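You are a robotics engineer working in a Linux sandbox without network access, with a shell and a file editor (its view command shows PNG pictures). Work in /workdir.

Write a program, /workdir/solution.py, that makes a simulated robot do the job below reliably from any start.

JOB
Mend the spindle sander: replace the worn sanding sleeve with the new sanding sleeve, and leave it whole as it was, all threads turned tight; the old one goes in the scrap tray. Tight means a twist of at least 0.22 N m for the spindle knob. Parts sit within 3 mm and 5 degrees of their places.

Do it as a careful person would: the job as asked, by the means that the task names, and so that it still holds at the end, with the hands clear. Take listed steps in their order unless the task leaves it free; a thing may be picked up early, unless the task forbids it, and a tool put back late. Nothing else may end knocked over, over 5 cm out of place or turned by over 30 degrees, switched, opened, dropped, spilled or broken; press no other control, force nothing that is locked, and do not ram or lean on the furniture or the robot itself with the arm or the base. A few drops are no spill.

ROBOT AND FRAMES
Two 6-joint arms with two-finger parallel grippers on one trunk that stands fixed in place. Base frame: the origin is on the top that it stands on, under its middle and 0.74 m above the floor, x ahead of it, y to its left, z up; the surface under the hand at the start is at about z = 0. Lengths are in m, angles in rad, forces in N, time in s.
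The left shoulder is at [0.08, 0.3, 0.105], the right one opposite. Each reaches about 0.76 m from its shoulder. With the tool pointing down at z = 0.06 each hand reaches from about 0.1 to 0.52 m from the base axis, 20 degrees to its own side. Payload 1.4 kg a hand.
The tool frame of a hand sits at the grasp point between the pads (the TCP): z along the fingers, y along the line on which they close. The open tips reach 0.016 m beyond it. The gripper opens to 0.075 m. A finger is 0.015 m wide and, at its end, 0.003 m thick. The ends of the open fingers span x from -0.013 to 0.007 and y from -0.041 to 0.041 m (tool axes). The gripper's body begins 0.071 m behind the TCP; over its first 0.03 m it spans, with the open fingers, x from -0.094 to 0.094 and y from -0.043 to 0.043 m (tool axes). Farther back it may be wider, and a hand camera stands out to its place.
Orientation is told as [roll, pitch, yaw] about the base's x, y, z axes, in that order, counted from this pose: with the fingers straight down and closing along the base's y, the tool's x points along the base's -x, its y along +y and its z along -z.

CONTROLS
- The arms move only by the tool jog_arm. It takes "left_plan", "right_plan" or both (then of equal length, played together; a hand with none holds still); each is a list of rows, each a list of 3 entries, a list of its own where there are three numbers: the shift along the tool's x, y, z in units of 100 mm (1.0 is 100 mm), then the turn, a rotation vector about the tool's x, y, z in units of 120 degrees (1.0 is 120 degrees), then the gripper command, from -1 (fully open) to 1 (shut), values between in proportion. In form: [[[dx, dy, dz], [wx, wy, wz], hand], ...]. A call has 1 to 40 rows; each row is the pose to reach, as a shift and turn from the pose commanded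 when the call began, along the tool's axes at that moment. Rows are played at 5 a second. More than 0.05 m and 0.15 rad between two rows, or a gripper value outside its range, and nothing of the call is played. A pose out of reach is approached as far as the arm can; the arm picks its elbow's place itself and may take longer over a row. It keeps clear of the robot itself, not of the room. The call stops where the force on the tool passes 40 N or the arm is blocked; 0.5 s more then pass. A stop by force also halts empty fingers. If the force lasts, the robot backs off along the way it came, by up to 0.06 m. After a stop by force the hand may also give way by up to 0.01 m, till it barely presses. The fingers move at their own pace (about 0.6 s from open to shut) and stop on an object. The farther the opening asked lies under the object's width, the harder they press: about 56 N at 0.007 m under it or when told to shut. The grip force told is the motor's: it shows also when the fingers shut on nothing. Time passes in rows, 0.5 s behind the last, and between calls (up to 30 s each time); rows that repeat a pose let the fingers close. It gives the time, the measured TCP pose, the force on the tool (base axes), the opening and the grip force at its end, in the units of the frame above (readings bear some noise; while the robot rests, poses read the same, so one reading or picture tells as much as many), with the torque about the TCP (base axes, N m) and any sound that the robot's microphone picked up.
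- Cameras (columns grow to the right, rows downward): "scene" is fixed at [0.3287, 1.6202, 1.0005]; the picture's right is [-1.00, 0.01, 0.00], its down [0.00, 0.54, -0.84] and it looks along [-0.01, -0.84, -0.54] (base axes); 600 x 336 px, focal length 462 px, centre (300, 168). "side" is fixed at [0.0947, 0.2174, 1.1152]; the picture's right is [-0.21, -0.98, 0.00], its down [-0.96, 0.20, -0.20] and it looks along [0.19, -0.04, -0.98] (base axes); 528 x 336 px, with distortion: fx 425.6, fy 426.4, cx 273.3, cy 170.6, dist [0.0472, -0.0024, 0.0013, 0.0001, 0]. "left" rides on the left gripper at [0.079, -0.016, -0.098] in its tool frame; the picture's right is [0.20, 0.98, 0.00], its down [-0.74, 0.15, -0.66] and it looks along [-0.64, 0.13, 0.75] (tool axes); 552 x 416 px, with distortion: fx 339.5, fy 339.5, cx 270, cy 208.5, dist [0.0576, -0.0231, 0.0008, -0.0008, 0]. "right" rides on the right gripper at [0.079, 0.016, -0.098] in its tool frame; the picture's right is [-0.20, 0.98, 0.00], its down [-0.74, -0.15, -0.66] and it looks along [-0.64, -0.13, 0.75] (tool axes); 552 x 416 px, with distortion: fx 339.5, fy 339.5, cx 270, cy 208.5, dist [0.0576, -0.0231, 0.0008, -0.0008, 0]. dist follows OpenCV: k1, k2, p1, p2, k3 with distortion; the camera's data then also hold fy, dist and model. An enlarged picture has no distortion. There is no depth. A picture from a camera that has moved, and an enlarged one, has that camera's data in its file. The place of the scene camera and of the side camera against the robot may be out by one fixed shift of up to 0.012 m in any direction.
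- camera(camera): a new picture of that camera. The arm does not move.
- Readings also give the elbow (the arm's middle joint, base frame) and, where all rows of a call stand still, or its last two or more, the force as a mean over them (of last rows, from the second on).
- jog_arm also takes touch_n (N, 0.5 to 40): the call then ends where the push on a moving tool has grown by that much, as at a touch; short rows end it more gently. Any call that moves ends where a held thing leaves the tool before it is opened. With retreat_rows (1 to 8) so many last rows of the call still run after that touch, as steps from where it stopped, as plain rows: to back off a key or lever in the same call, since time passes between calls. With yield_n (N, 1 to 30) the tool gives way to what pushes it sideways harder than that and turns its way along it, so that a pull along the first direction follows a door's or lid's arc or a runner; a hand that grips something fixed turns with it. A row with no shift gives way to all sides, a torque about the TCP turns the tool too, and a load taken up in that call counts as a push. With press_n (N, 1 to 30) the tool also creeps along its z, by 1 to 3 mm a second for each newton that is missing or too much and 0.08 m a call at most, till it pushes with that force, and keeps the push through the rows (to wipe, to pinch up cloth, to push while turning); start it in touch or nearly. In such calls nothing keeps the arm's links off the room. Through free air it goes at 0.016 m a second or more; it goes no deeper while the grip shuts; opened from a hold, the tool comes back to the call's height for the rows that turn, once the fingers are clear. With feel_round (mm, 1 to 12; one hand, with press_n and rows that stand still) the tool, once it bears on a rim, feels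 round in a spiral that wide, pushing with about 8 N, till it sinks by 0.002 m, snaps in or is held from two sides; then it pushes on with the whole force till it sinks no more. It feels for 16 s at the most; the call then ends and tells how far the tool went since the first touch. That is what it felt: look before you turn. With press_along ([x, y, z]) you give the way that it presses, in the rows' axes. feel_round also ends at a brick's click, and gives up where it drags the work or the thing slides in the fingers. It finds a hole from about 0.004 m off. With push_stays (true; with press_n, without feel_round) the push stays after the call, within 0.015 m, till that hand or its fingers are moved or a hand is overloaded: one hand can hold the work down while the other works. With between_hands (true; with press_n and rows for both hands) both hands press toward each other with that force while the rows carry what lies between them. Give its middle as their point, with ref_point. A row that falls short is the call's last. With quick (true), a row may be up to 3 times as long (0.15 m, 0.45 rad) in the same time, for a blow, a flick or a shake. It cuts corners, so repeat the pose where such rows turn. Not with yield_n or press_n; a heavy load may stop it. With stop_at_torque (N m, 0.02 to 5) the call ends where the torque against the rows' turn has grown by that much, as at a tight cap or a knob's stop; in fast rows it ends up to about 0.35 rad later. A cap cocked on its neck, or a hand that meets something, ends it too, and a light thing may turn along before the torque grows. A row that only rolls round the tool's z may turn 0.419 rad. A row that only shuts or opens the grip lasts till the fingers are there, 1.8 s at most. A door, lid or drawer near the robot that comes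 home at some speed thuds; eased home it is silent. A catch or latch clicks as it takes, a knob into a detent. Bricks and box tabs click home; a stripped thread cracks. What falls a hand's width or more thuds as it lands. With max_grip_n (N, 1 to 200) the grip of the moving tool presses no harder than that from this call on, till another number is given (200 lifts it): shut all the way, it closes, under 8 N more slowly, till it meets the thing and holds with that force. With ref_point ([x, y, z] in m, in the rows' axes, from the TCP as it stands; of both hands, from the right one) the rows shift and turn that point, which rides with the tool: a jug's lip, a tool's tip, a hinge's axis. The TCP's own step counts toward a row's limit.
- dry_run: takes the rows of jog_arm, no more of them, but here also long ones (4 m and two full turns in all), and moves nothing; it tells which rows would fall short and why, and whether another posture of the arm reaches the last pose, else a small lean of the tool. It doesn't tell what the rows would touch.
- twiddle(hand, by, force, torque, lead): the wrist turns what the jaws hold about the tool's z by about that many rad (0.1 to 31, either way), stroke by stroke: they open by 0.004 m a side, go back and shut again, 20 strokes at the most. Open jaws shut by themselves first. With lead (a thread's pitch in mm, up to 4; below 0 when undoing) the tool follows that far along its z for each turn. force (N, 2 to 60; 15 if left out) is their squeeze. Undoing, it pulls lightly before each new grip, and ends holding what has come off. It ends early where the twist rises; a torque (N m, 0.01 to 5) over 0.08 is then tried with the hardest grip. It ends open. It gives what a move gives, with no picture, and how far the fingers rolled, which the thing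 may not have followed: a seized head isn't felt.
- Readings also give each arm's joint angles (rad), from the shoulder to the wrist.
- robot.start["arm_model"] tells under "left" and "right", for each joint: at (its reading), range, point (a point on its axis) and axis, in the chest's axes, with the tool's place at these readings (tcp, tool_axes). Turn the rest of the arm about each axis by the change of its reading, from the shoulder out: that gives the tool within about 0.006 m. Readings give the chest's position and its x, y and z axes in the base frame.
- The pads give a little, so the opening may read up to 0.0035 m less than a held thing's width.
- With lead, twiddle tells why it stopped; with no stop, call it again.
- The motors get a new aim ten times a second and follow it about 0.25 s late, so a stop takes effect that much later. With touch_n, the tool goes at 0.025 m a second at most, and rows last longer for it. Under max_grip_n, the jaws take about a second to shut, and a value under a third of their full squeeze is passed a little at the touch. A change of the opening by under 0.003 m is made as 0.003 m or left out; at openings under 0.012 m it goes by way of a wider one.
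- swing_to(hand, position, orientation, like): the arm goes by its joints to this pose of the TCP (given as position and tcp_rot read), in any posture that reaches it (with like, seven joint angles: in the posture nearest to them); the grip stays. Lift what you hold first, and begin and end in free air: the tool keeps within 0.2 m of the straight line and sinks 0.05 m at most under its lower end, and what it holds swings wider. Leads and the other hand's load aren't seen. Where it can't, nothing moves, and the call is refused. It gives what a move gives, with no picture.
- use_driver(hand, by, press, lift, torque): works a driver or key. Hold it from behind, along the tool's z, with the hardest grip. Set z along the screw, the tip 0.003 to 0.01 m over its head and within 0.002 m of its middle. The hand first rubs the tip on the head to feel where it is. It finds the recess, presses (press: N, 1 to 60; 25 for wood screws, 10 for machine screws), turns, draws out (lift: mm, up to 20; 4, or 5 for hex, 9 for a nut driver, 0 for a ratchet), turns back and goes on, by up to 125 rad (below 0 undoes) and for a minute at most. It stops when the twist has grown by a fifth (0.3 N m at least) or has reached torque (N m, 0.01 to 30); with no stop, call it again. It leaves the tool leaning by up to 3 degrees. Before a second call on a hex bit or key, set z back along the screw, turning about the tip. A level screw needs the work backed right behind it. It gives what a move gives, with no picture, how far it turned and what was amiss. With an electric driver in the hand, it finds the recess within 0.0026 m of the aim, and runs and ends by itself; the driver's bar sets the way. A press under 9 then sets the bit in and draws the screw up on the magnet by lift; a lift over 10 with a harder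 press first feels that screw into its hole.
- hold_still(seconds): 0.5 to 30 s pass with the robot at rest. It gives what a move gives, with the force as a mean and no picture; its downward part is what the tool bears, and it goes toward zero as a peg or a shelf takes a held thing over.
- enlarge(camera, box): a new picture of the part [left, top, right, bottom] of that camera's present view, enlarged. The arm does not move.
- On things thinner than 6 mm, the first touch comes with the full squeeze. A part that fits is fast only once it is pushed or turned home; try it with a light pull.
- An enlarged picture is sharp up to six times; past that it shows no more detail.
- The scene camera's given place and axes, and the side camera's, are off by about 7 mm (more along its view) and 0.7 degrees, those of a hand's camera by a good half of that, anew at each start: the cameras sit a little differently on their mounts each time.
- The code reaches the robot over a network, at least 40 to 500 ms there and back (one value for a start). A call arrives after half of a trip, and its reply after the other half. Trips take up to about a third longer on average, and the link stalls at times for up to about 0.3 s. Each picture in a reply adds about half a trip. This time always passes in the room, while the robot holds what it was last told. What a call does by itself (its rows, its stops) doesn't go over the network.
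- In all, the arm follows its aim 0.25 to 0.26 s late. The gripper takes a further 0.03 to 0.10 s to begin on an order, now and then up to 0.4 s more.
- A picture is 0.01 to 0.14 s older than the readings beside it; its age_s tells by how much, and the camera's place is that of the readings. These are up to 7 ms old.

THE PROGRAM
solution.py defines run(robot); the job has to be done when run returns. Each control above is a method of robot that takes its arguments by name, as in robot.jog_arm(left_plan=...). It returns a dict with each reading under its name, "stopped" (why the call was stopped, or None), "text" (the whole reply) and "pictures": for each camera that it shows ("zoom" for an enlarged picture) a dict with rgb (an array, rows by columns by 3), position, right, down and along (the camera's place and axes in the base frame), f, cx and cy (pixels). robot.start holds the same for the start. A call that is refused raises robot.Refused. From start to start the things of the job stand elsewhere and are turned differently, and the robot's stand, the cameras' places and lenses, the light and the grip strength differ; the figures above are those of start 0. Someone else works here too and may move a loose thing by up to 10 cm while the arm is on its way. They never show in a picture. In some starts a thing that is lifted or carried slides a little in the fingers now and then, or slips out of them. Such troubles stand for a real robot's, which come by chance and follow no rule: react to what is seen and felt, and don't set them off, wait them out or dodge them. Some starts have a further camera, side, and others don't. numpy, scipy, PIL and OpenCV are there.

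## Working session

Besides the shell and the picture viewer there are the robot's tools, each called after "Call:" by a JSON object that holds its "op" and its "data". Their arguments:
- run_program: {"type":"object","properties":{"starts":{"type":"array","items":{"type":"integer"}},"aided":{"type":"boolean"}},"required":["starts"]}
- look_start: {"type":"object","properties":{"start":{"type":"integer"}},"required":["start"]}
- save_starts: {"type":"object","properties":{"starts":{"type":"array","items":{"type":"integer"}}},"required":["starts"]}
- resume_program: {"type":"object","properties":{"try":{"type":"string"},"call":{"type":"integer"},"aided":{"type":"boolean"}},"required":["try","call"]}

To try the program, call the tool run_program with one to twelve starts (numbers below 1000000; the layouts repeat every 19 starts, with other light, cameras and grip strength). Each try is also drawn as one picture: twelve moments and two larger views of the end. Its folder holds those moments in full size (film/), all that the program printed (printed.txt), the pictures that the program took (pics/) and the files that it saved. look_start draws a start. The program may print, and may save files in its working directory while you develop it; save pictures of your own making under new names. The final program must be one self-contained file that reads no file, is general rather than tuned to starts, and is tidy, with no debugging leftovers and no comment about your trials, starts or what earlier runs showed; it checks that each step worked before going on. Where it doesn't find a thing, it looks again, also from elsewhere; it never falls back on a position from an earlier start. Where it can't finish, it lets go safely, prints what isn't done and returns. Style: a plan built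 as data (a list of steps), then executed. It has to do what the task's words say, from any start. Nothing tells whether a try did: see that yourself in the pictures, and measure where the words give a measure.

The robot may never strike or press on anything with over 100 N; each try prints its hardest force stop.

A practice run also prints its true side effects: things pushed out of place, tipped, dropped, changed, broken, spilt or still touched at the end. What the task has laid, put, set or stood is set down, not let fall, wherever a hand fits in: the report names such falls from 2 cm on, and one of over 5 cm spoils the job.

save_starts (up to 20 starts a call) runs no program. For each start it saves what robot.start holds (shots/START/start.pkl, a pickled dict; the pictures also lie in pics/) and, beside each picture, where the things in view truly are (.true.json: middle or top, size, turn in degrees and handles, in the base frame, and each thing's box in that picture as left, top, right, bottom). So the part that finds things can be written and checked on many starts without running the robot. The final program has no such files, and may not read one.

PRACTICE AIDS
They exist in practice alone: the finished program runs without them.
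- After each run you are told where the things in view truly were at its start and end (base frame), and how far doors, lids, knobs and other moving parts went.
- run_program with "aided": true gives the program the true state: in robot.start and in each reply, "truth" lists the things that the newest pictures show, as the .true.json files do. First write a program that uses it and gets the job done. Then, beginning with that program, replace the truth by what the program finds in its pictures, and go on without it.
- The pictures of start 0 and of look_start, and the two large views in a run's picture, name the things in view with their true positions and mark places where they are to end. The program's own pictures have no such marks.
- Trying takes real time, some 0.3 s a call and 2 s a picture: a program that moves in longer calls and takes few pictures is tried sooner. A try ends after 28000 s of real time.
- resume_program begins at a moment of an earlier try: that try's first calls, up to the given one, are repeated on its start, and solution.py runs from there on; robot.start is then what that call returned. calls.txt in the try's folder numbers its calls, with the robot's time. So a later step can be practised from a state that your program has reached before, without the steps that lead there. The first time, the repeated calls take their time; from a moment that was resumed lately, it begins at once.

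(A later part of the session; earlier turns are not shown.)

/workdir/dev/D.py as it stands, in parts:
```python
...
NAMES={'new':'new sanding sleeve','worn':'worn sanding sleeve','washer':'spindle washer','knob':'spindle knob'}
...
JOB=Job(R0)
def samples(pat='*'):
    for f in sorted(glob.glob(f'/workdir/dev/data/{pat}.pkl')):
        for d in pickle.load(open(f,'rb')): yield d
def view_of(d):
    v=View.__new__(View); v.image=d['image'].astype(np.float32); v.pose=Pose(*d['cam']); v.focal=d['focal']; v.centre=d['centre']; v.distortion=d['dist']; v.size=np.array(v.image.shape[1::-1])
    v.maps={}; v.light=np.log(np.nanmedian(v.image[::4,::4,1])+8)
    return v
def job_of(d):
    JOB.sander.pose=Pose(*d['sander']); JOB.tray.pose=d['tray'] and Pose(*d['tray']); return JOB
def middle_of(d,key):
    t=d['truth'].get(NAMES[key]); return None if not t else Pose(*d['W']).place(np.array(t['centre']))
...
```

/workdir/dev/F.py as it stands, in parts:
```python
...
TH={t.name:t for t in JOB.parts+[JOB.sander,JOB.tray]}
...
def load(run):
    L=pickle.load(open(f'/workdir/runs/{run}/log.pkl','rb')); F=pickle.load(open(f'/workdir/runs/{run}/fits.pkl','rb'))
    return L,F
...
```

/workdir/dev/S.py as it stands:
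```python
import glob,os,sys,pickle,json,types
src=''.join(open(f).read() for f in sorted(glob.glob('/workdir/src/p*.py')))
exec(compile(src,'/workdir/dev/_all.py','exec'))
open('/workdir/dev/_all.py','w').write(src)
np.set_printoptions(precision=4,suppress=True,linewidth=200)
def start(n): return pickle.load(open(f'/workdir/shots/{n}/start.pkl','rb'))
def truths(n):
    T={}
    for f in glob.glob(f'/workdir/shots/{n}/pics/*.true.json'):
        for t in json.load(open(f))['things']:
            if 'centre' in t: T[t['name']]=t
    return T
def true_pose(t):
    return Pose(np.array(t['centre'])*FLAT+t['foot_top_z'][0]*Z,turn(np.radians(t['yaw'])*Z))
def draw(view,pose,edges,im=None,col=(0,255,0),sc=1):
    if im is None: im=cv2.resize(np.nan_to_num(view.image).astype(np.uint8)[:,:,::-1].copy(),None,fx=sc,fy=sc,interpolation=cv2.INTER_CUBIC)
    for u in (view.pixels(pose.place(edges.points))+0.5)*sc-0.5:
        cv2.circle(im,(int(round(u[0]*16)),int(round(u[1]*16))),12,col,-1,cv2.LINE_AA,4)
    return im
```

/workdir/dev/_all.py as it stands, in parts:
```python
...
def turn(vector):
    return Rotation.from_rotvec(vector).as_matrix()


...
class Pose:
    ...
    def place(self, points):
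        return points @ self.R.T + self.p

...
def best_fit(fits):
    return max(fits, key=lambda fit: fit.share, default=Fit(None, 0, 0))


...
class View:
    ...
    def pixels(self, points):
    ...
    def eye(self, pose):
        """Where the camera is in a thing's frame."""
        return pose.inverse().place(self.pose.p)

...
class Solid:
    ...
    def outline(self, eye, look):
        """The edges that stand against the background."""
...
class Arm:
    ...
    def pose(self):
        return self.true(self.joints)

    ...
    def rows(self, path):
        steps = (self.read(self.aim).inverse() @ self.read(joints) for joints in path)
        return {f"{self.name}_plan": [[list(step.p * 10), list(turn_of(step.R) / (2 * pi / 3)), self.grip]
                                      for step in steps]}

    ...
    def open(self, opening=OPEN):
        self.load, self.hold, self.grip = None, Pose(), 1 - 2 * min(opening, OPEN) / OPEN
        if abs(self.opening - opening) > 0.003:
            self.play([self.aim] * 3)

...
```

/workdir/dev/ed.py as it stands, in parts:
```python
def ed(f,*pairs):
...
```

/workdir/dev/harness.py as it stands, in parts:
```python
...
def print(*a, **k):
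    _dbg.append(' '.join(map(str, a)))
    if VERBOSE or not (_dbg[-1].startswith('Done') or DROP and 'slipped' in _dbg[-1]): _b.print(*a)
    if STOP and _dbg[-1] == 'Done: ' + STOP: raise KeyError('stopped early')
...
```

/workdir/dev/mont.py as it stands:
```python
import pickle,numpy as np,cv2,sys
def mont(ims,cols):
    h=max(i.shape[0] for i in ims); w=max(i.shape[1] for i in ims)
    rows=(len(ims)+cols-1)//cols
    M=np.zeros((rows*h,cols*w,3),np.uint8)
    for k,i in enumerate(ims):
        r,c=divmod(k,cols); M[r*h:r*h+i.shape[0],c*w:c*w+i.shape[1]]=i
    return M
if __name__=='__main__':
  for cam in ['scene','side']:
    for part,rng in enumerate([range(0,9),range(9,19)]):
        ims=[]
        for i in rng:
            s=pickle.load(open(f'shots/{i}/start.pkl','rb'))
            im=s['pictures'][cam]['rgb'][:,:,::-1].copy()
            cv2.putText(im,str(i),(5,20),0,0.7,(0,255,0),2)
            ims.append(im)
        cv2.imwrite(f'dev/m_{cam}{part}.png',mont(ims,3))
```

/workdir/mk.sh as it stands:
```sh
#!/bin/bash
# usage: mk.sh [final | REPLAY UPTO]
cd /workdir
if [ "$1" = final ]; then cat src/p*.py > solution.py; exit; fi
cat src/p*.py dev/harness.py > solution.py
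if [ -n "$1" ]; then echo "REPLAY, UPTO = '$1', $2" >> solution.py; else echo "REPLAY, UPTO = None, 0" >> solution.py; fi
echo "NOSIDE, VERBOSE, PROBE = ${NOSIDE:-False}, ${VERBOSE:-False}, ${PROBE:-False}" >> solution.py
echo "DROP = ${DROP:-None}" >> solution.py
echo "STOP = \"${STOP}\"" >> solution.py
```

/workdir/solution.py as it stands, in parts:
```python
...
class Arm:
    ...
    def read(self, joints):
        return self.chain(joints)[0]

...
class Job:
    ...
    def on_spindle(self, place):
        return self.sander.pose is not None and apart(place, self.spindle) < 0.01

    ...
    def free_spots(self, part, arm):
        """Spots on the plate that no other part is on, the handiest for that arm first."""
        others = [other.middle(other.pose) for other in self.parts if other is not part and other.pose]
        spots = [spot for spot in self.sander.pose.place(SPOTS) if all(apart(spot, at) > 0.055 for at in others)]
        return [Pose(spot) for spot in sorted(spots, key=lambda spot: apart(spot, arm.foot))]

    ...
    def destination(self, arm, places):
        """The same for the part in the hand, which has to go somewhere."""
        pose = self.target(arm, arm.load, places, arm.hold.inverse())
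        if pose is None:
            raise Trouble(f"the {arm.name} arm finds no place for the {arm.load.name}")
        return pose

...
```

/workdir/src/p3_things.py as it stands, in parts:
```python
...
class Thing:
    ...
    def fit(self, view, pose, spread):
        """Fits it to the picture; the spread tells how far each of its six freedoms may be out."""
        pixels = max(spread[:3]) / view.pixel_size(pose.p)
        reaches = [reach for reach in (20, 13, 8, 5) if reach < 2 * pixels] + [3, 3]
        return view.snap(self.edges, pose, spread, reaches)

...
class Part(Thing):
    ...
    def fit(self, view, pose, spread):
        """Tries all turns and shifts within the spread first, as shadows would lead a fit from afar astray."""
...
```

```bash
cd /workdir; sed -n 260,500p src/p5_job.py; cat dev/harness.py
```

```text
                return part.pose
        raise Trouble(f"the {part.name} is not where it should be")

    def pick(self, arm, part, start, grip):
        back = drawn_back(start @ grip)
        self.go(arm, back)
        arm.open(part.width + GAP)
        arm.move(back)
        start = self.confirm(arm, part, start, 0.02)
        arm.move((start @ grip).at_height(arm.pose.p[2]))
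        arm.move((start @ grip).at_height(min(part.span(start)[1] + 0.026, arm.pose.p[2])))
        if arm.lower(start @ grip) > 0.006:
            raise Trouble(f"the fingers did not get down to the {part.name}")
        if self.on_spindle(start.p) or self.sight_gap((arm.pose @ arm.mount).p, part.middle(start)) > 0.03:
            start = self.confirm(arm, part, start, 0.006)
        arm.move(arm.aimed + arm.miss(start @ grip) * FLAT)
        arm.close_on(part)
        self.lift(arm)

    def lift(self, arm):
        arm.move(arm.aimed + 0.014 * Z, 0.004)
        if (arm.aimed.p - arm.pose.p)[2] > 0.008:
            name = arm.load.name
            self.release(arm)
            raise Trouble(f"the {name} is stuck")
        arm.rise()

    def measure_hold(self, arm):
        """Looks at how the part lies in the fingers."""
        part, view = arm.load, self.look(arm).seen_from(arm.mount)
        fit = part.fit(view, arm.hold, [0.004, 0.001, 0.014, 0.02, 0.3, 0.02])
        if fit.share < part.enough:
            fit = best_fit([fit, part.fit(view, arm.hold, [0.012, 0.001, 0.014, 0.02, 0.8, 0.02])])
        if fit.share < 0.85 * part.enough:
            raise Trouble(f"the {part.name} lies askew in the fingers")
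        arm.hold = fit.pose

    def set_down(self, arm, end):
        tool = end @ arm.hold.inverse()
        arm.move(tool.at_height(arm.pose.p[2]))
        arm.move(tool + 0.04 * Z)
        if arm.lower(tool + 0.006 * Z) > 0.014:
            raise Trouble(f"something is in the way of the {arm.load.name}")
        arm.lower(tool + -0.012 * Z, 0.004)
        self.release(arm)

    def release(self, arm):
        part = arm.load
        part.pose = arm.pose @ arm.hold
        arm.ease()
        arm.open(part.width + GAP)
        arm.move(drawn_back(arm.aimed), 0.012)

    def insert(self, arm, end):
        """Lowers the held part onto the spindle, and tries again a little aside where it jams."""
        part = arm.load
        for aside in TRIES:
            above = end.at_height(part.mouth + 0.004) + aside
            arm.settle(above @ arm.hold.inverse(), 0.0015)
            self.measure_hold(arm)
            tool = above @ arm.hold.inverse()
            arm.settle(tool)
            left = arm.lower(tool + -min(0.016, above.p[2] - part.seat) * Z, 0.003)
            if part is self.knob and left < 0.0045 and self.engage(arm):
                return
            if part is not self.knob and left < 0.003 and arm.lower(end @ arm.hold.inverse() + -0.005 * Z) < 0.008:
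                return
            arm.move(arm.aimed.at_height(tool.p[2] + 0.002))
        raise Trouble(f"the {part.name} does not go onto the spindle")

    def put(self, arm, end):
        part = arm.load
        self.go(arm, end @ arm.hold.inverse())
        if self.on_spindle(end.p):
            self.insert(arm, end)
            self.release(arm)
        else:
            self.measure_hold(arm)
            self.set_down(arm, end)
        self.confirm(arm, part, end, 0.01)
        part.upset = part.pose.R[2, 2] < 0.9

    def fetch(self, part, arms, places):
        """Gets the part into one of these hands, ready for one of the places; gives the arm and the pose there.

        Where no grip serves both ends, the part is first stood on the plate, or else laid there, and taken anew.
        """
        for _ in range(6):
            spots = [spot for spot in self.free_spots(part, self.nearest_arm(places[0].p))
                     if apart(spot.p, part.middle(part.pose)) > 0.02]
            plan = direct = self.plan(part, arms, places)
            plan = plan or self.plan(part, self.arms, spots)
            plan = plan or self.plan(part, self.arms, [spot @ rest for rest in part.lying() for spot in spots])
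            if plan is None:
                break
            arm, start, grip, end = plan
            self.pick(arm, part, start, grip)
            if direct:
                return arm, end
            self.put(arm, end)
        raise Trouble(f"no arm can bring the {part.name} to its place")

    def lay_aside(self, part):
        arm, spots = self.worker, self.free_spots(part, self.worker)
        if arm.load:
            self.put(arm, self.destination(arm, spots))
        elif apart(part.middle(part.pose), self.spindle) < 0.075:
            self.put(*self.fetch(part, [arm], spots))

    def mount(self, part):
        if not self.on_spindle(part.pose.p) or part.pose.p[2] > part.seat + 0.002:
            self.put(*self.fetch(part, [self.worker], [Pose(self.spindle + part.seat * Z)]))

    def scrap(self, part, tray):
        fallen, part.fallen = part.fallen, False
        if self.in_tray(part) and not fallen:
            return
        arm, end = self.fetch(part, self.arms, self.tray_spots())
        self.go(arm, end @ arm.hold.inverse())
        if not self.sees(tray, self.look(arm), end.p, 0.12):
            raise Trouble("the scrap tray is not where it was")
        self.put(arm, self.destination(arm, self.tray_spots()))
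        if not (self.sees(tray, self.look(arm), tray.pose.p, 0.03) and self.in_tray(part)):
            raise Trouble(f"the {part.name} is not seen in the scrap tray")

    # The thread

    def grip_knob(self, roll):
        """Closes on the knob on the spindle, between the lobes that bring the wrist nearest that roll."""
        arm, knob = self.worker, self.knob
        grip = knob.grip(*knob.holds[0])
        arm.open(0.06)
        if not self.on_spindle(arm.pose.p):
            self.go(arm, arm.facing(self.spindle, roll))
        arm.spin(roll - arm.roll(arm.aimed), self.spindle)
        fit = self.fit_on_spindle(knob, self.look(arm))
        if fit.share < knob.enough:
            raise Trouble("the knob is not seen on the spindle")
        poses = knob.alike(Pose(self.spindle, fit.pose.upright().R).at_height(fit.pose.p[2]))
        knob.pose = min((pose for pose in poses if abs(arm.roll(pose @ grip)) < 2),
                        key=lambda pose: abs(arm.roll(pose @ grip) - roll))
        tool = knob.pose @ grip
        if arm.pose.p[2] > tool.p[2] + 0.004:
            arm.move(tool.at_height(arm.aimed.p[2]))
            if arm.lower(tool) > 0.003:
                raise Trouble("the fingers did not get down to the knob")
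        arm.settle(tool, 0.002)
        arm.close_on(knob)
        return arm

    def stroke(self, arm, roll, **options):
        angle = roll - arm.roll(arm.aimed)
        return arm.spin(angle, self.spindle, PITCH * angle / (2 * pi), **options)

    def comes_off(self, arm):
        """Pulls lightly on the knob."""
        height, aimed = arm.pose.p[2], arm.aimed
        arm.move(aimed.at_height(height + 0.01), 0.004)
        if arm.pose.p[2] > height + 0.0025:
            return True
        arm.move(aimed.at_height(height))
        return False

    def unscrew(self, knob):
        if not self.on_spindle(knob.pose.p):
            return
        for _ in range(24):
            arm = self.grip_knob(-pi / 2)
            self.stroke(arm, pi / 2)
            if self.comes_off(arm):
                self.lift(arm)
                return
        raise Trouble("the knob does not come off")

    def engage(self, arm):
        """Gives the knob its first half turn; tells whether the thread took."""
        arm.ease(0.0025)
        self.stroke(arm, -pi / 2)
        if not self.comes_off(arm):
            return True
        self.stroke(arm, pi / 2)
        return False

    def run_down(self, knob):
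        self.mount(knob)
        for _ in range(24):
            arm = self.grip_knob(pi / 2)
            arm.ease()
            if self.stroke(arm, -pi / 2, stop_at_torque=SNUG):
                return
        raise Trouble("the knob does not come down")

    def tighten(self, knob):
        """Turns the knob on bit by bit till it bears the full torque at rest."""
        self.run_down(knob)
        arm, twist = self.grip_knob(pi / 2), 0
        arm.ease()
        while twist < TIGHT and arm.roll(arm.aimed) > -pi / 2:
            arm.spin(-0.08, self.spindle)
            twist = arm.twist()
        self.release(arm)
        if twist < TIGHT:
            raise Trouble("the knob does not get tight")
        if self.confirm(arm, knob, knob.pose, 0.01).p[2] > knob.tight + 0.0025:
            self.unscrew(knob)
            raise Trouble("the knob jams before it is down")
        print(f"The knob bears {twist:.2f} N m.")

    # After trouble

    def clear_hand(self, arm):
        """Lets go of what sits on the spindle, and sets any other load down."""
        part = arm.load
        if part:
            foot = (arm.pose @ arm.hold).p
            if self.on_spindle(foot) and foot[2] < part.mouth - 0.002:
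                self.release(arm)
            else:
                end = self.destination(arm, self.free_spots(part, arm) + [part.pose] * (not self.on_spindle(part.pose.p)))
                self.go(arm, end @ arm.hold.inverse())
                self.set_down(arm, end)
        arm.rise()
        arm.open()

    def recover(self, things):
        """Empties the hands and looks for these things afresh."""
        for arm in self.arms:
            self.clear_hand(arm)
        for thing in things:
            thing.upset = True
            self.locate(thing)




# ---- dev harness
import pickle, time as _time, traceback, sys as _sys
np.set_printoptions(precision=4, suppress=True, linewidth=220)
import builtins as _b
_dbg = []
def dbg(*a):
    _dbg.append(' '.join(map(str, a)))
    if VERBOSE: _b.print(*a)
def print(*a, **k):
    _dbg.append(' '.join(map(str, a)))
    if VERBOSE or not (_dbg[-1].startswith('Done') or DROP and 'slipped' in _dbg[-1]): _b.print(*a)
    if STOP and _dbg[-1] == 'Done: ' + STOP: raise KeyError('stopped early')
class Logged:
    def __init__(s, robot, replay=None, upto=0, live=True):
        s.r = robot; s.live = live
        s.Refused = robot.Refused if robot else RuntimeError
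        s.old = pickle.load(open(f'/workdir/runs/{replay}/log.pkl', 'rb')) if replay else None
        s.upto = upto
        s.start = s.old[0][2] if s.old else robot.start
        if NOSIDE: s.start = dict(s.start, pictures={k: v for k, v in s.start['pictures'].items() if k != 'side'})
        s.log = [('start', {}, s.start)]; s.truth = {}; s.keep(s.start); s.fits = []
    def keep(s, r):
        s.fresh = {t['name']: t for t in r.get('truth', []) if 'centre' in t}
        s.truth.update(s.fresh)
    def __getattr__(s, n):
        def f(**k):
            i = len(s.log)
            if s.old and i <= s.upto:
                on, ok, r = s.old[i]
                assert on == n, (i, on, n)
            else:
                if not s.live: raise SystemExit
                r = getattr(s.r, n)(**k)
            s.log.append((n, k, r))
            if n == 'camera': s.keep(r)
            if r.get('stopped'): dbg('      STOP', i, r['stopped'])
            for l in r['text'].split('\n'):
                if 'sound' in l or 'heard' in l: print('      SOUND', i, l)
            return r
        return f
NAMES = {'new sleeve': 'new sanding sleeve', 'worn sleeve': 'worn sanding sleeve', 'washer': 'spindle washer', 'knob': 'spindle knob', 'scrap tray': 'scrap tray'}
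def instrument(bot):
    def N(): return len(bot.log) - 1
    J = {}
    def after(cls, name, show):
        f = getattr(cls, name)
        def g(*a, **k):
            r = f(*a, **k)
            try: show(r, *a)
            except Exception as e: dbg('HOOK', name, repr(e))
            return r
        setattr(cls, name, g)
    def before(cls, name, show):
        f = getattr(cls, name)
        def g(*a, **k):
            show(*a); return f(*a, **k)
        setattr(cls, name, g)
    def mm(v): return np.round(np.asarray(v) * 1e3, 1)
    def site():
        t = [t for t in bot.start.get('truth', []) if t['name'] in ('spindle knob', 'spindle washer', 'worn sanding sleeve')]
        if not t or J['job'].sander.pose is None: return None
        T = Pose(np.array(t[0]['centre']) * FLAT, turn(np.radians(t[0]['yaw'] + 90) * Z))
        return J['job'].sander.pose @ T.inverse()
    def err(thing, pose):
        t = bot.fresh.get(NAMES.get(thing.name)); W = site()
        if not t or not W or pose is None: return ''
        c = pose.place(getattr(thing, 'height', 0.04) / 2 * Z)
        return f"err {mm(c - W.place(np.array(t['centre'])))} yaw {t['yaw']} truetilt {t['tilt']} z {t['foot_top_z']}"
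    def showfit(tag, thing, f, pose=None):
        pose = pose or f.pose
        if pose is not None: dbg(f'   [{N()}] {tag} {thing.name} share {f.share:.2f} n {f.count} at {mm(pose.p)} tilt {np.degrees(np.arccos(min(1, abs(pose.R[2, 2])))):.1f} {err(thing, pose)}')
        else: dbg(f'   [{N()}] {tag} {thing.name} nothing')
    after(Job, '__init__', lambda r, j, *a: (J.update(job=j), setattr(bot, 'job', j)))
    def rec(r, thing, view, *a):
        bot.fits.append((N(), thing.name, view.pose.p, view.pose.R, r.pose.p, r.pose.R, r.share, r.count))
    after(Thing, 'tinted', rec)
    after(Part, 'fit', lambda r, th, view, *a: norm(view.pose.p) < 0.14 and rec(r, th, view))
    after(Job, 'search', lambda f, j, th, *a: showfit('search', th, f))
    after(Job, 'fit_on_spindle', lambda f, j, th, *a: showfit('spindle', th, f))
    def hold(r, j, arm):
        b = max([f for f in bot.fits if f[0] == N()], key=lambda f: f[6])
        showfit(f'hold {mm(arm.hold.p)}', arm.load, Fit(arm.pose @ arm.hold, b[7], b[6]))
    after(Job, 'measure_hold', hold)
    def learn(arm, pose):
        c = arm.pose.change_to(pose); dbg(f'   [{N()}] sight {arm.name} n {J.get("n")} {mm(c[:3])} {np.degrees(c[3:]).round(2)}')
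    before(Arm, 'learn', learn)
    after(View, 'snap', lambda f, v, model, *a: J.update(n=f.count))
    after(Arm, 'lower', lambda r, a, *k: dbg(f'   [{N()}] lower left {r*1e3:.1f} lag {mm(a.pose.p - a.aimed.p)} miss {mm(a.miss(k[0]))}'))
    after(Arm, 'close_on', lambda r, a, p: dbg(f'   [{N()}] closed {a.name} on {p.name} {a.opening}'))
    after(Arm, 'settle', lambda r, a, p, *k: dbg(f'   [{N()}] settled {mm(a.miss(p))}'))
    after(Job, 'stroke', lambda r, j, a, *k: dbg(f'   [{N()}] stroke roll {a.roll(a.pose):.2f} z {a.pose.p[2]:.4f} w {a.opening}'))
    after(Job, 'comes_off', lambda r, j, a: dbg(f'   [{N()}] comes off {r}'))
    after(Arm, 'twist', lambda r, a: dbg(f'   [{N()}] twist {r} roll {a.roll(a.pose):.2f} w {a.opening}'))
    def plan(r, j, part, *a):
        if r: arm, start, grip, end = r[:4]; dbg(f'   [{N()}] plan {part.name} {arm.name} grip {mm(grip.p)} tilt {np.degrees(np.arccos(-grip.R[2,2])):.0f} from {mm(start.p)} roll {arm.roll(start @ grip):.2f} to {mm(end.p)} roll {arm.roll(end @ grip):.2f}')
        else: dbg(f'   [{N()}] plan {part.name}: none')
    after(Job, 'plan', plan)
def inject(bot):
    seed = int(abs(bot.start['left_position'][0] * 1e4 + bot.start['right_position'][2] * 1e7)) + DROP.get('seed', 0)
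    rng = np.random.default_rng(seed); other = DROP['others'][seed % len(DROP['others'])]
    todo = list(DROP['all']) + list(other); S = dict(left=None, carry=False); print('drops', todo)
    close_on, play = Arm.close_on, Arm.play
    def closed(arm, part):
        close_on(arm, part)
        key = part.name[:3] + ('<' if bot.job.on_spindle(part.pose.p) else '>')
        S.update(key=key, left=int(rng.integers(1, 11 if part.name[0] in 'wk' and part.name[1] != 'o' else 14)) if key in todo else None)
    def played(arm, path, **o):
        if arm.load and S['carry'] and S['left'] is not None and bot.old is None or (arm.load and S['carry'] and S['left'] is not None and len(bot.log) > bot.upto):
            if len(path) < S['left']: S['left'] -= len(path)
            else:
                k = S['left']; S['left'] = None; todo.remove(S['key'])
                path = (list(path) + [path[-1]] * 6)[:k + 1]; path += [path[-1]] * 7
                rows = arm.rows(path); r = list(rows.values())[0]
                for row in r[k - 1:k + 3]: row[2] = 1 - 2 * min(arm.load.width + 0.016, OPEN) / OPEN
                bot.jog_arm(**rows); arm.aim = path[-1]; dbg('      DROP', S['key'], k); path = path[-1:] * 2
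        return play(arm, path, **o)
    def carrying(f):
        def g(*a):
            was, S['carry'] = S['carry'], True
            try: return f(*a)
            finally: S['carry'] = was
        return g
    Arm.close_on, Arm.play, Arm.rise, Arm.travel = closed, played, carrying(Arm.rise), carrying(Arm.travel)
def probe(bot):
    job = bot.job; arm = job.grip_knob(pi / 2); arm.ease(); out = []
    def yaw():
        bot.camera(camera=arm.name); return bot.fresh.get('spindle knob', {}).get('yaw')
    y0 = yaw()
    for i in range(12):
        arm.spin(-0.05, job.spindle); r = bot.hold_still(seconds=0.5)
        y = yaw(); out.append(f"{r[arm.name + '_torque'][2]:.2f}/{(y0 - y + 180) % 360 - 180:.0f}")
        if (y0 - y + 180) % 360 - 180 > 5: break
    print('probe', y0, ' '.join(out)); job.release(arm); job.park()
_run = run
def run(robot):
    global ATTEMPTS
    if DROP: ATTEMPTS = ATTEMPTS[:DROP.get('attempts', 8)]
    bot = Logged(robot, REPLAY, UPTO, robot is not None); instrument(bot); DROP and inject(bot); t0 = _time.process_time()
    try:
        _run(bot)
        if PROBE and _dbg[-1].startswith('Done: take the hands'): probe(bot)
    except Exception: print(''.join(traceback.format_exc().splitlines(True)[-7:]))
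    finally:
        print('calls', len(bot.log), 'pictures', sum(e[0] == 'camera' for e in bot.log), 'cpu', round(_time.process_time() - t0))
        if robot is not None: open('debug.txt', 'w').write('\n'.join(_dbg) + '\n'); pickle.dump(bot.log, open('log.pkl', 'wb')); pickle.dump(bot.fits, open('fits.pkl', 'wb'))
    return bot
```

```bash
cd /workdir; ls dev; cat dev/t_false.py; cat dev/ed.py; cat dev/t_plan.py; ls runs | tail -40; df -h . | tail -1
```

```text
D.py
F.py
S.py
_all.py
a.txt
b.txt
ba.pkl
ba.py
ba2.pkl
ba2.py
ba3.pkl
ba3.py
cal.py
cmd.py_
cmdtrack.py
col.pkl
colstat.py
data
db.py
drops.py
dump.py
dump_views.py
e1.py
e10.py
e11.py
e12.py
e2.py
e3.py
e4.py
e5.py
e6.py
e7.py
e8.py
e9.py
e_a.py
e_b.py
e_c.py
e_d.py
e_e.py
e_f.py
ed.py
fing.pkl
fing.py
fing2.py
fit_shape.py
harness.py
k.txt
kin.py
lay.py
lib0.py
lib1.py
lib2.py
lm.py
m_scene0.png
m_scene1.png
m_side0.png
m_side1.png
mont.py
off.py
ov.py
pics.py
rd.py
rect.py
s.txt
src_v1
src_v2
st.py
t.py
t2.txt
t_aim.py
t_col.py
t_det.py
t_false.py
t_hand.py
t_hold.py
t_lean.py
t_palm.py
t_plan.py
t_reach.py
t_sc.py
t_search.py
t_spin.py
t_spin2.py
t_t2.py
t_t3.py
t_tint.py
t_tray.py
t_tray2.py
t_up.py
t_vp.py
t_x.py
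t_zoom.py
tints.pkl
up.txt
v.png
v1.png
v2.png
v_knob.png
v_sleeve.png
v_washer.png
views.pkl
vis.py
w.txt
from D import *
import time
key=sys.argv[1]; th=getattr(JOB,key); th.upset=bool(os.environ.get('UPSET')); out=[]; step=int(sys.argv[3]) if len(sys.argv)>3 else 3
for i,d in enumerate(samples('*')):
    if i%step or d['load']: continue
    v=view_of(d); j=job_of(d); m=middle_of(d,key); tool=Pose(*d['tool'])
    v.blank(tool.place(PALM))
    fits=[]; f0=Thing.refine
    def rec(*a,**k): r=f0(*a,**k); fits.append(r); return r
    Thing.refine=rec
    j.search(th,v,tool.p,float(sys.argv[2])); Thing.refine=f0
    fs=[x for x in fits if m is None or apart(th.middle(x.pose),m)>0.012]
    if not fs: continue
    f=best_fit(fs)
    out.append((f.share,label(crop_at(v,th.middle(f.pose),0.05,edges=f.pose.place(th.edges(v.eye(f.pose)).points)),f"{d['run'][9:]} {d['n']} {f.share:.2f}")))
out.sort(key=lambda o:-o[0]); print(len(out),np.percentile([o[0] for o in out],[50,90,97,100]).round(2))
cv2.imwrite(f'v_{key}.png',mont([o[1] for o in out[:16]],8))
def ed(f,*pairs):
    p='/workdir/src/'+f if not f.startswith('/') else f
    import glob
    p=glob.glob(p+'*')[0]; s=open(p).read()
    for pr in pairs:
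        if len(pr)==2:
            assert s.count(pr[0])==1,(s.count(pr[0]),pr[0]); s=s.replace(*pr)
        else:
            a=s.index(pr[0]); b=s.index(pr[1],a); s=s[:a]+pr[2]+s[b:]
    open(p,'w').write(s)
from D import *
import time
class Mock:
    Refused=RuntimeError; start=start(1)
    def dry_run(s,**k): return {'text':''}
j=Job(Mock()); j.park=lambda but=None:None
j.sander.pose=Pose([0.27,-0.035,0],turn(0*Z)); j.tray.pose=Pose([0.4,0.26,0])
key,mode=sys.argv[1:3]; part=getattr(j,key)
for at in eval(sys.argv[3]):
    out=[]; t0=time.time()
    for yaw in np.arange(0,pi*(2 if key=='knob' and mode=='side' else 1 if key!='knob' else 0.5),pi/8):
        for p in j.parts: p.pose=None
        p0=np.array([*at,0.]); p0[2]=j.level(p0[None])[0]
        rest=part.lying()[0] if mode=='side' else Pose(part.height*Z,DOWN)
        part.pose=Pose(p0,turn(yaw*Z))@rest
        log=[]
        def pick(arm,part,start,grip): log.append(f"{arm.name[0]}{np.degrees(np.arctan2(grip.R[0,2],-grip.R[2,2])):.0f}")
        def put(arm,end): part.pose=end
        j.pick,j.put=pick,put
        try: j.fetch(part,[j.worker],[Pose(j.spindle+part.seat*Z)]); out.append('>'.join(log))
        except Trouble: out.append('>'.join(log)+'FAIL')
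    print(at,' '.join(out),f'{time.time()-t0:.0f}s',flush=True)
028_start11
028_start12
028_start13
028_start15
028_start16
028_start18
028_start3
028_start4
028_start5
028_start6
028_start7
029_start15
030_start15
031_start10
031_start15
031_start17
031_start19
031_start21
031_start23
031_start25
031_start26
031_start31
031_start33
031_start8
031_start9
032_start26
033_start26
034_start26
035_start100
035_start101
035_start102
035_start103
035_start104
035_start105
035_start106
035_start107
035_start108
035_start109
035_start110
035_start111
/dev/vda        252G   11G   71G  13% /
```

```bash
cd /workdir; cat dev/t_tint.py; cat dev/D.py; grep -n "0.8" dev/e_*.py | cut -c1-250 | head
```

```text
from D import *
ims=[]
def tint(self, view, pose):
    edges = self.body.outline(view.eye(pose), self.look)
    inside = [edges.points - depth * edges.outward for depth in (0.001, 0.003, 0.006)]
    tones = view.tones(pose.place(np.concatenate(inside)))
    tones = tones[np.isfinite(tones[:, 0])]
    if len(tones) < 20: return None
    red, green, blue = np.median(tones[np.argsort(-contrast(tones, self.look))[:len(tones) // 3]], axis=0)
    return round(red-green,2),round(blue-green,2)
for n,c,k in [(19,'scene','new'),(36,'side','new'),(38,'scene','new'),(15,'scene','new'),(25,'scene','new'),(4,'side','new'),(52,'scene','tray'),(33,'scene','tray'),(6,'scene','tray'),(7,'side','tray'),(47,'side','tray'),(29,'scene','tray')]:
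    s=start(n); T=truths(n); v=View(s['pictures'][c]); th=getattr(JOB,k)
    t=T[{'new':'new sanding sleeve','tray':'scrap tray'}[k]]; P=true_pose(t).at_height(0)
    f=th.search(v,P.p,0.03,lambda p:0)
    print(n,c,k,f.share,f.pose and tint(th,v,f.pose))
    ims.append(label(crop_at(v,P.p,0.16,260,1),f'{n} {c} {k}'))
cv2.imwrite('v.png',mont(ims,6))
from S import *
from mont import mont
NAMES={'new':'new sanding sleeve','worn':'worn sanding sleeve','washer':'spindle washer','knob':'spindle knob'}
class R0:
    Refused=RuntimeError; start=start(1)
JOB=Job(R0)
def samples(pat='*'):
    for f in sorted(glob.glob(f'/workdir/dev/data/{pat}.pkl')):
        for d in pickle.load(open(f,'rb')): yield d
def view_of(d):
    v=View.__new__(View); v.image=d['image'].astype(np.float32); v.pose=Pose(*d['cam']); v.focal=d['focal']; v.centre=d['centre']; v.distortion=d['dist']; v.size=np.array(v.image.shape[1::-1])
    v.maps={}; v.light=np.log(np.nanmedian(v.image[::4,::4,1])+8)
    return v
def job_of(d):
    JOB.sander.pose=Pose(*d['sander']); JOB.tray.pose=d['tray'] and Pose(*d['tray']); return JOB
def middle_of(d,key):
    t=d['truth'].get(NAMES[key]); return None if not t else Pose(*d['W']).place(np.array(t['centre']))
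def crop_at(v,p,half=0.05,size=225,gamma=0.7,edges=None):
    c=v.pixels(p); h=half*v.focal[0]/norm(p-v.pose.p); sc=size/2/h; M=np.array([[sc,0,size/2-sc*c[0]],[0,sc,size/2-sc*c[1]]])
    im=cv2.warpAffine((255*(np.nan_to_num(v.image)/255)**gamma).astype(np.uint8)[:,:,::-1].copy(),M,(size,size),flags=cv2.INTER_CUBIC)
    if edges is not None:
        for q in v.pixels(edges)@M[:,:2].T+M[:,2]: cv2.circle(im,(int(q[0]*16),int(q[1]*16)),14,(0,255,0),-1,cv2.LINE_AA,4)
    return im
def label(im,t): cv2.putText(im,t,(3,12),0,0.42,(0,255,255),1); return im
dev/e_a.py:6:''','''        right = np.all(((low < tints) & (tints < high))[:, :2 if fit.share > 0.8 else 3], axis=1)
dev/e_a.py:48:    tilts = [0.25, 0.55, 0.85, 1.15, 1.42]
dev/e_c.py:16:('''    tilts = [0.25, 0.55, 0.85, 1.15, 1.42]
dev/e_c.py:17:''','''    tilts, steepest = [0.25, 0.55, 0.85, 1.15, 1.42], 0.6
dev/e_f.py:70:('''pi - 0.8, 0.8 - pi, pi), [0.007])]
dev/e_f.py:71:''','''pi - 0.8, 0.8 - pi, pi), [0.007]),
```

```bash
cd /workdir/dev; export OPENBLAS_NUM_THREADS=1; ls data | head -80; cat F.py; cat > t_br.py <<'E'
from D import *
# brightness of the logged fits that are true
import glob
for key in ('washer','knob','worn'):
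    th=getattr(JOB,key); th.upset=False; rows=[]
    for i,d in enumerate(samples('*')):
        if d['load'] or i%2: continue
        m=middle_of(d,key)
        if m is None: continue
        t=d['truth'][NAMES[key]]
        if t['tilt']>10: continue
        v=view_of(d); j=job_of(d)
        px=v.pixels(m)
        if np.any(px<20) or np.any(px>v.size-20): continue
        P=Pose(m-th.height/2*Z)
        f=best_fit(th.fit(v,P@Pose(R=turn(a*Z)),[.002,.002,.002,.01,.01,.1]) for a in ((0,.4,.8,1.2) if key=='knob' else (0,)))
        if f.share<0.6: continue
        e=th.body.outline(v.eye(f.pose),th.look); ins=[e.points-x*e.outward for x in (.001,.003,.006)]
        tones=v.tones(f.pose.place(np.concatenate(ins))); r,g,b=tones[np.isfinite(tones[:,0])].T
        if len(r)<30: continue
        ti=np.c_[r-g,b-g,g-v.light]; lo,hi=np.transpose(th.tint); ok=(lo<ti)&(ti<hi)
        p3,p2=ok.all(1).mean(),ok[:,:2].all(1).mean()
        rows.append(p3)
        if p3<=th.pure+0.05: print(key,d['run'],d['n'],f'{f.share:.2f} p3 {p3:.2f} p2 {p2:.2f} med',np.median(ti,0).round(2),flush=True)
    print(key,len(rows))
E
timeout 550 python3 t_br.py
```

```text
022_start0.pkl
022_start1.pkl
022_start12.pkl
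022_start14.pkl
022_start15.pkl
022_start18.pkl
022_start2.pkl
022_start3.pkl
022_start4.pkl
022_start5.pkl
022_start6.pkl
022_start7.pkl
026_start14.pkl
026_start2.pkl
027_start1.pkl
027_start14.pkl
027_start2.pkl
"""all fits of logged runs with truth"""
from D import *
import gc
TH={t.name:t for t in JOB.parts+[JOB.sander,JOB.tray]}
TN={'new sleeve':'new sanding sleeve','worn sleeve':'worn sanding sleeve','washer':'spindle washer','knob':'spindle knob','scrap tray':'scrap tray'}
def site(L,F):
    ns=sorted({f[0] for f in F if f[1]=='sander'}); 
    f=max([f for f in F if f[1]=='sander' and f[0]==ns[-2]],key=lambda f:f[6]); S=Pose(f[4],f[5]).upright().at_height(0)
    t=[t for t in L[0][2]['truth'] if t['name'] in('spindle knob','spindle washer','worn sanding sleeve')][0]
    T=Pose(np.array(t['centre'])*FLAT,turn(np.radians(t['yaw']+90)*Z))
    return S,S@T.inverse()
def load(run):
    L=pickle.load(open(f'/workdir/runs/{run}/log.pkl','rb')); F=pickle.load(open(f'/workdir/runs/{run}/fits.pkl','rb'))
    return L,F
def tints(th,view,pose):
    edges = th.body.outline(view.eye(pose), th.look)
    inside = [edges.points - depth * edges.outward for depth in (0.001, 0.003, 0.006)]
    tones = view.tones(pose.place(np.concatenate(inside)))
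    red, green, blue = tones[np.isfinite(tones[:, 0])].T
    return np.c_[red - green, blue - green, green - view.light]
if __name__=='__main__':
  out=[]
  for run in sorted(os.path.basename(r) for g in sys.argv[1:] for r in glob.glob('/workdir/runs/'+g)):
    L,F=load(run); S,W=site(L,F); views={}
    for f in F:
        n,name=f[:2]
        if name not in TN or name=='scrap tray' or L[n][0]!='camera' or L[n][1]['camera'] not in('left','right'): continue
        if n not in views: views={n:View(list(L[n][2]['pictures'].values())[0])}
        v=views[n].seen_from(Pose(f[2],f[3])); P=Pose(f[4],f[5]); th=TH[name]
        held=norm(f[2])<0.14
        t=[t for t in L[n][2].get('truth',[]) if t['name']==TN[name] and 'centre' in t]
        e=norm(th.middle(P)-W.place(np.array(t[0]['centre']))) if t else 1
        share=v.edge_scores(th.edges(v.eye(P)),P,np.zeros((1,3)))[0]
        out.append(dict(run=run,n=n,name=name,held=held,err=e,share=share,given=f[6],count=f[7],t=tints(th,v,P).astype(np.float16),cam=(f[2],f[3]),pose=(f[4],f[5])))
    print(run,len(out),flush=True); del L; gc.collect()
  pickle.dump(out,open('tints.pkl','wb'))
washer 022_start5 26 0.61 p3 0.61 p2 1.00 med [-0.04  0.05 -0.56]
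washer 027_start2 469 0.64 p3 0.56 p2 0.92 med [-0.01  0.01 -0.72]
washer 83
knob 204
worn 33
```

```bash
cd /workdir/dev; export OPENBLAS_NUM_THREADS=1; ls -la tints.pkl; cat > t_b2.py <<'E'
from F import *
O=pickle.load(open('tints.pkl','rb')); print(len(O), sorted({o['run'][:3] for o in O}))
for o in O:
    th=TH[o['name']]
    if o['held'] or o['share']<0.75 or len(o['t'])<30: continue
    lo,hi=np.transpose(th.tint); ok=(lo<o['t'])&(o['t']<hi); p3,p2=ok.all(1).mean(),ok[:,:2].all(1).mean()
    if p3<=th.pure and p2>th.pure: print(o['name'],o['run'],o['n'],f"err {o['err']*1e3:.0f} share {o['share']:.2f} p3 {p3:.2f}",np.median(o['t'],0))
E
python3 t_b2.py
```

```text
-rw-r--r-- 1 agent agent 11494313 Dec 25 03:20 tints.pkl
8558 ['027', '028', '031']
worn sleeve 031_start23 265 err 10 share 0.98 p3 0.58 [ 0.1118 -0.1205 -0.3025]
worn sleeve 031_start23 265 err 10 share 0.98 p3 0.58 [ 0.1129 -0.121  -0.3037]
worn sleeve 031_start23 270 err 10 share 0.93 p3 0.59 [ 0.1492 -0.2238 -0.3418]
worn sleeve 031_start23 270 err 10 share 0.93 p3 0.59 [ 0.1509 -0.2231 -0.3403]
worn sleeve 031_start23 273 err 11 share 0.96 p3 0.44 [ 0.1497 -0.2004 -0.3582]
worn sleeve 031_start23 273 err 11 share 0.97 p3 0.43 [ 0.1545 -0.2363 -0.3594]
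worn sleeve 031_start23 297 err 12 share 0.97 p3 0.44 [ 0.1454 -0.1859 -0.2798]
worn sleeve 031_start23 297 err 11 share 0.96 p3 0.43 [ 0.1505 -0.1848 -0.2573]
washer 031_start33 497 err 384 share 0.77 p3 0.22 [ 0.0775 -0.0599 -1.334 ]
washer 031_start33 562 err 385 share 0.76 p3 0.20 [ 0.0804 -0.0719 -1.335 ]
```

```bash
cd /workdir/dev; export OPENBLAS_NUM_THREADS=1; python3 - <<'E'
from ed import ed
ed('p3',('2 if fit.share > 0.8 else 3','2 if fit.share > 0.9 else 3'))
ed('p5',('''                end = self.destination(arm, self.free_spots(part, arm) + [part.pose] * (not self.on_spindle(part.pose.p)))
''','''                origin = [] if self.on_spindle(part.pose.p) else [part.pose]
                end = self.destination(arm, self.free_spots(part, arm) + origin)
'''))
E
cd ..; ./mk.sh final; awk 'length>120{print FILENAME": "FNR": "length}' src/*.py; python3 - <<'E'
import ast,re,collections
s=open('/workdir/solution.py').read(); t=ast.parse(s)
names=collections.Counter(re.findall(r'[A-Za-z_]\w*',s))
defs=[n.name for n in ast.walk(t) if isinstance(n,(ast.FunctionDef,ast.ClassDef))]
print('once',[d for d in defs if names[d]==1])
st=[n.id for n in ast.walk(t) if isinstance(n,ast.Name) and isinstance(n.ctx,ast.Store)]+[n.attr for n in ast.walk(t) if isinstance(n,ast.Attribute) and isinstance(n.ctx,ast.Store)]
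print('stored once',[d for d in set(st) if names[d]==1])
for f in ast.walk(t):
    if isinstance(f,ast.FunctionDef):
        loads={n.id for n in ast.walk(f) if isinstance(n,ast.Name) and isinstance(n.ctx,ast.Load)}
        stores={n.id for n in ast.walk(f) if isinstance(n,ast.Name) and isinstance(n.ctx,ast.Store)}|{a.arg for a in f.args.args}
        u=stores-loads-{'_','self'}
        if u: print(f.name,u)
E
cd dev; cat S.py | head -20; timeout 500 python3 t_plan.py knob side "[(0.3,-0.13),(0.2,0.05)]"
```

```text
once ['run', '__matmul__', '__add__']
stored once []
import glob,os,sys,pickle,json,types
src=''.join(open(f).read() for f in sorted(glob.glob('/workdir/src/p*.py')))
exec(compile(src,'/workdir/dev/_all.py','exec'))
open('/workdir/dev/_all.py','w').write(src)
np.set_printoptions(precision=4,suppress=True,linewidth=200)
def start(n): return pickle.load(open(f'/workdir/shots/{n}/start.pkl','rb'))
def truths(n):
    T={}
    for f in glob.glob(f'/workdir/shots/{n}/pics/*.true.json'):
        for t in json.load(open(f))['things']:
            if 'centre' in t: T[t['name']]=t
    return T
def true_pose(t):
    return Pose(np.array(t['centre'])*FLAT+t['foot_top_z'][0]*Z,turn(np.radians(t['yaw'])*Z))
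def draw(view,pose,edges,im=None,col=(0,255,0),sc=1):
    if im is None: im=cv2.resize(np.nan_to_num(view.image).astype(np.uint8)[:,:,::-1].copy(),None,fx=sc,fy=sc,interpolation=cv2.INTER_CUBIC)
    for u in (view.pixels(pose.place(edges.points))+0.5)*sc-0.5:
        cv2.circle(im,(int(round(u[0]*16)),int(round(u[1]*16))),12,col,-1,cv2.LINE_AA,4)
    return im
(0.3, -0.13) r90>r46>r0 r90>r46>r0 l46>r0 l-46>r0 l-46>r0 l-46>r0 r-46>r0 r46>r0 r-46>r0 r-46>r0 r-46>r0 r-46>r0 r46>r0 r46>r0 r90>r46>r0 r90>r46>r0 4s
(0.2, 0.05) FAIL FAIL FAIL FAIL FAIL FAIL FAIL FAIL r46>r0 FAIL FAIL FAIL FAIL FAIL FAIL FAIL 1s
```

```bash
cd /workdir/dev; export OPENBLAS_NUM_THREADS=1; timeout 500 python3 t_plan.py knob side "[(0.17,0.05),(0.24,0.05),(0.24,-0.09),(0.3,0.02),(0.37,-0.05),(0.27,0.14)]"; timeout 500 python3 t_plan.py knob down "[(0.17,0.05),(0.24,0.05),(0.24,-0.09),(0.3,0.02),(0.37,-0.05)]"
```

```text
(0.17, 0.05) r90>r46>r0 r90>r46>r0 l-46>r0 r90>r-46>r0 r90>r-46>r0 l-46>r0 l-46>r0 l-46>r0 r46>r0 r-46>r0 r-46>r0 r-46>r0 r90>r-46>r0 r90>l-46>r0 r90>l-46>r0 r90>r46>r0 5s
(0.24, 0.05) r90>r46>r0 r90>r46>r0 l46>r0 l46>r0 l-46>r0 l-46>r0 l-46>r0 l-46>r0 r46>r0 r-46>r0 r-46>r0 r90>r-46>r0 r-46>r0 r-46>r0 r-46>r0 r90>r46>r0 5s
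(0.24, -0.09) r134>l-46>r0 r134>l-46>r0 l-46>r0 l-46>r0 r134>l-46>r0 r134>l-46>r0 l-46>r0 r46>r0 r-46>r0 r-46>r0 r-46>r0 r-46>r0 r-46>r0 r46>r0 r90>l-40>r0 r90>l-40>r0 5s
(0.3, 0.02) r90>r46>r0 r90>r46>r0 r90>r46>r0 l46>r0 l-46>r0 l-46>r0 l-46>r0 r46>r0 r90>r-46>r0 r90>r-46>r0 r-46>r0 r-46>r0 r90>l-46>r0 r90>l-46>r0 r90>r46>r0 r90>r46>r0 6s
(0.37, -0.05) r90>r46>r0 r90>r46>r0 r90>r46>r0 l46>r0 r90>r-46>r0 r90>r-46>r0 r90>r-46>r0 r-46>r0 r-46>r0 r-46>r0 r-46>r0 r90>r-46>r0 r90>l-46>r0 r46>r0 r90>r46>r0 r90>r46>r0 5s
(0.27, 0.14) l90>l-46>r0 l90>l-46>r0 l90>l-46>r0 l-46>r0 l-46>r0 l-46>r0 l-46>r0 l-46>r0 l-46>r0 l-46>r0 r-46>r0 r-46>r0 r-46>r0 r-46>r0 r-46>r0 l90>l-46>r0 5s
(0.17, 0.05) r180>r134>r90>r46>r0 r180>r134>r90>r46>r0 r180>r134>r90>r46>r0 r180>r134>r90>r46>r0 3s
(0.24, 0.05) r134>l-46>r0 r180>r134>r90>r46>r0 r180>r134>r90>r46>r0 r180>r134>r90>r46>r0 3s
(0.24, -0.09) l134>r46>r0 r180>r134>r90>r46>r0 r180>r134>r90>r46>r0 r134>l-46>r0 2s
(0.3, 0.02) r180>r134>r90>r46>r0 r180>r134>r90>r46>r0 r180>r134>r90>r46>r0 r180>r134>r90>r46>r0 3s
(0.37, -0.05) r180>r134>r90>r46>r0 r180>r134>r90>r46>r0 r180>r134>r90>r46>r0 r180>r134>r90>r46>r0 3s
```

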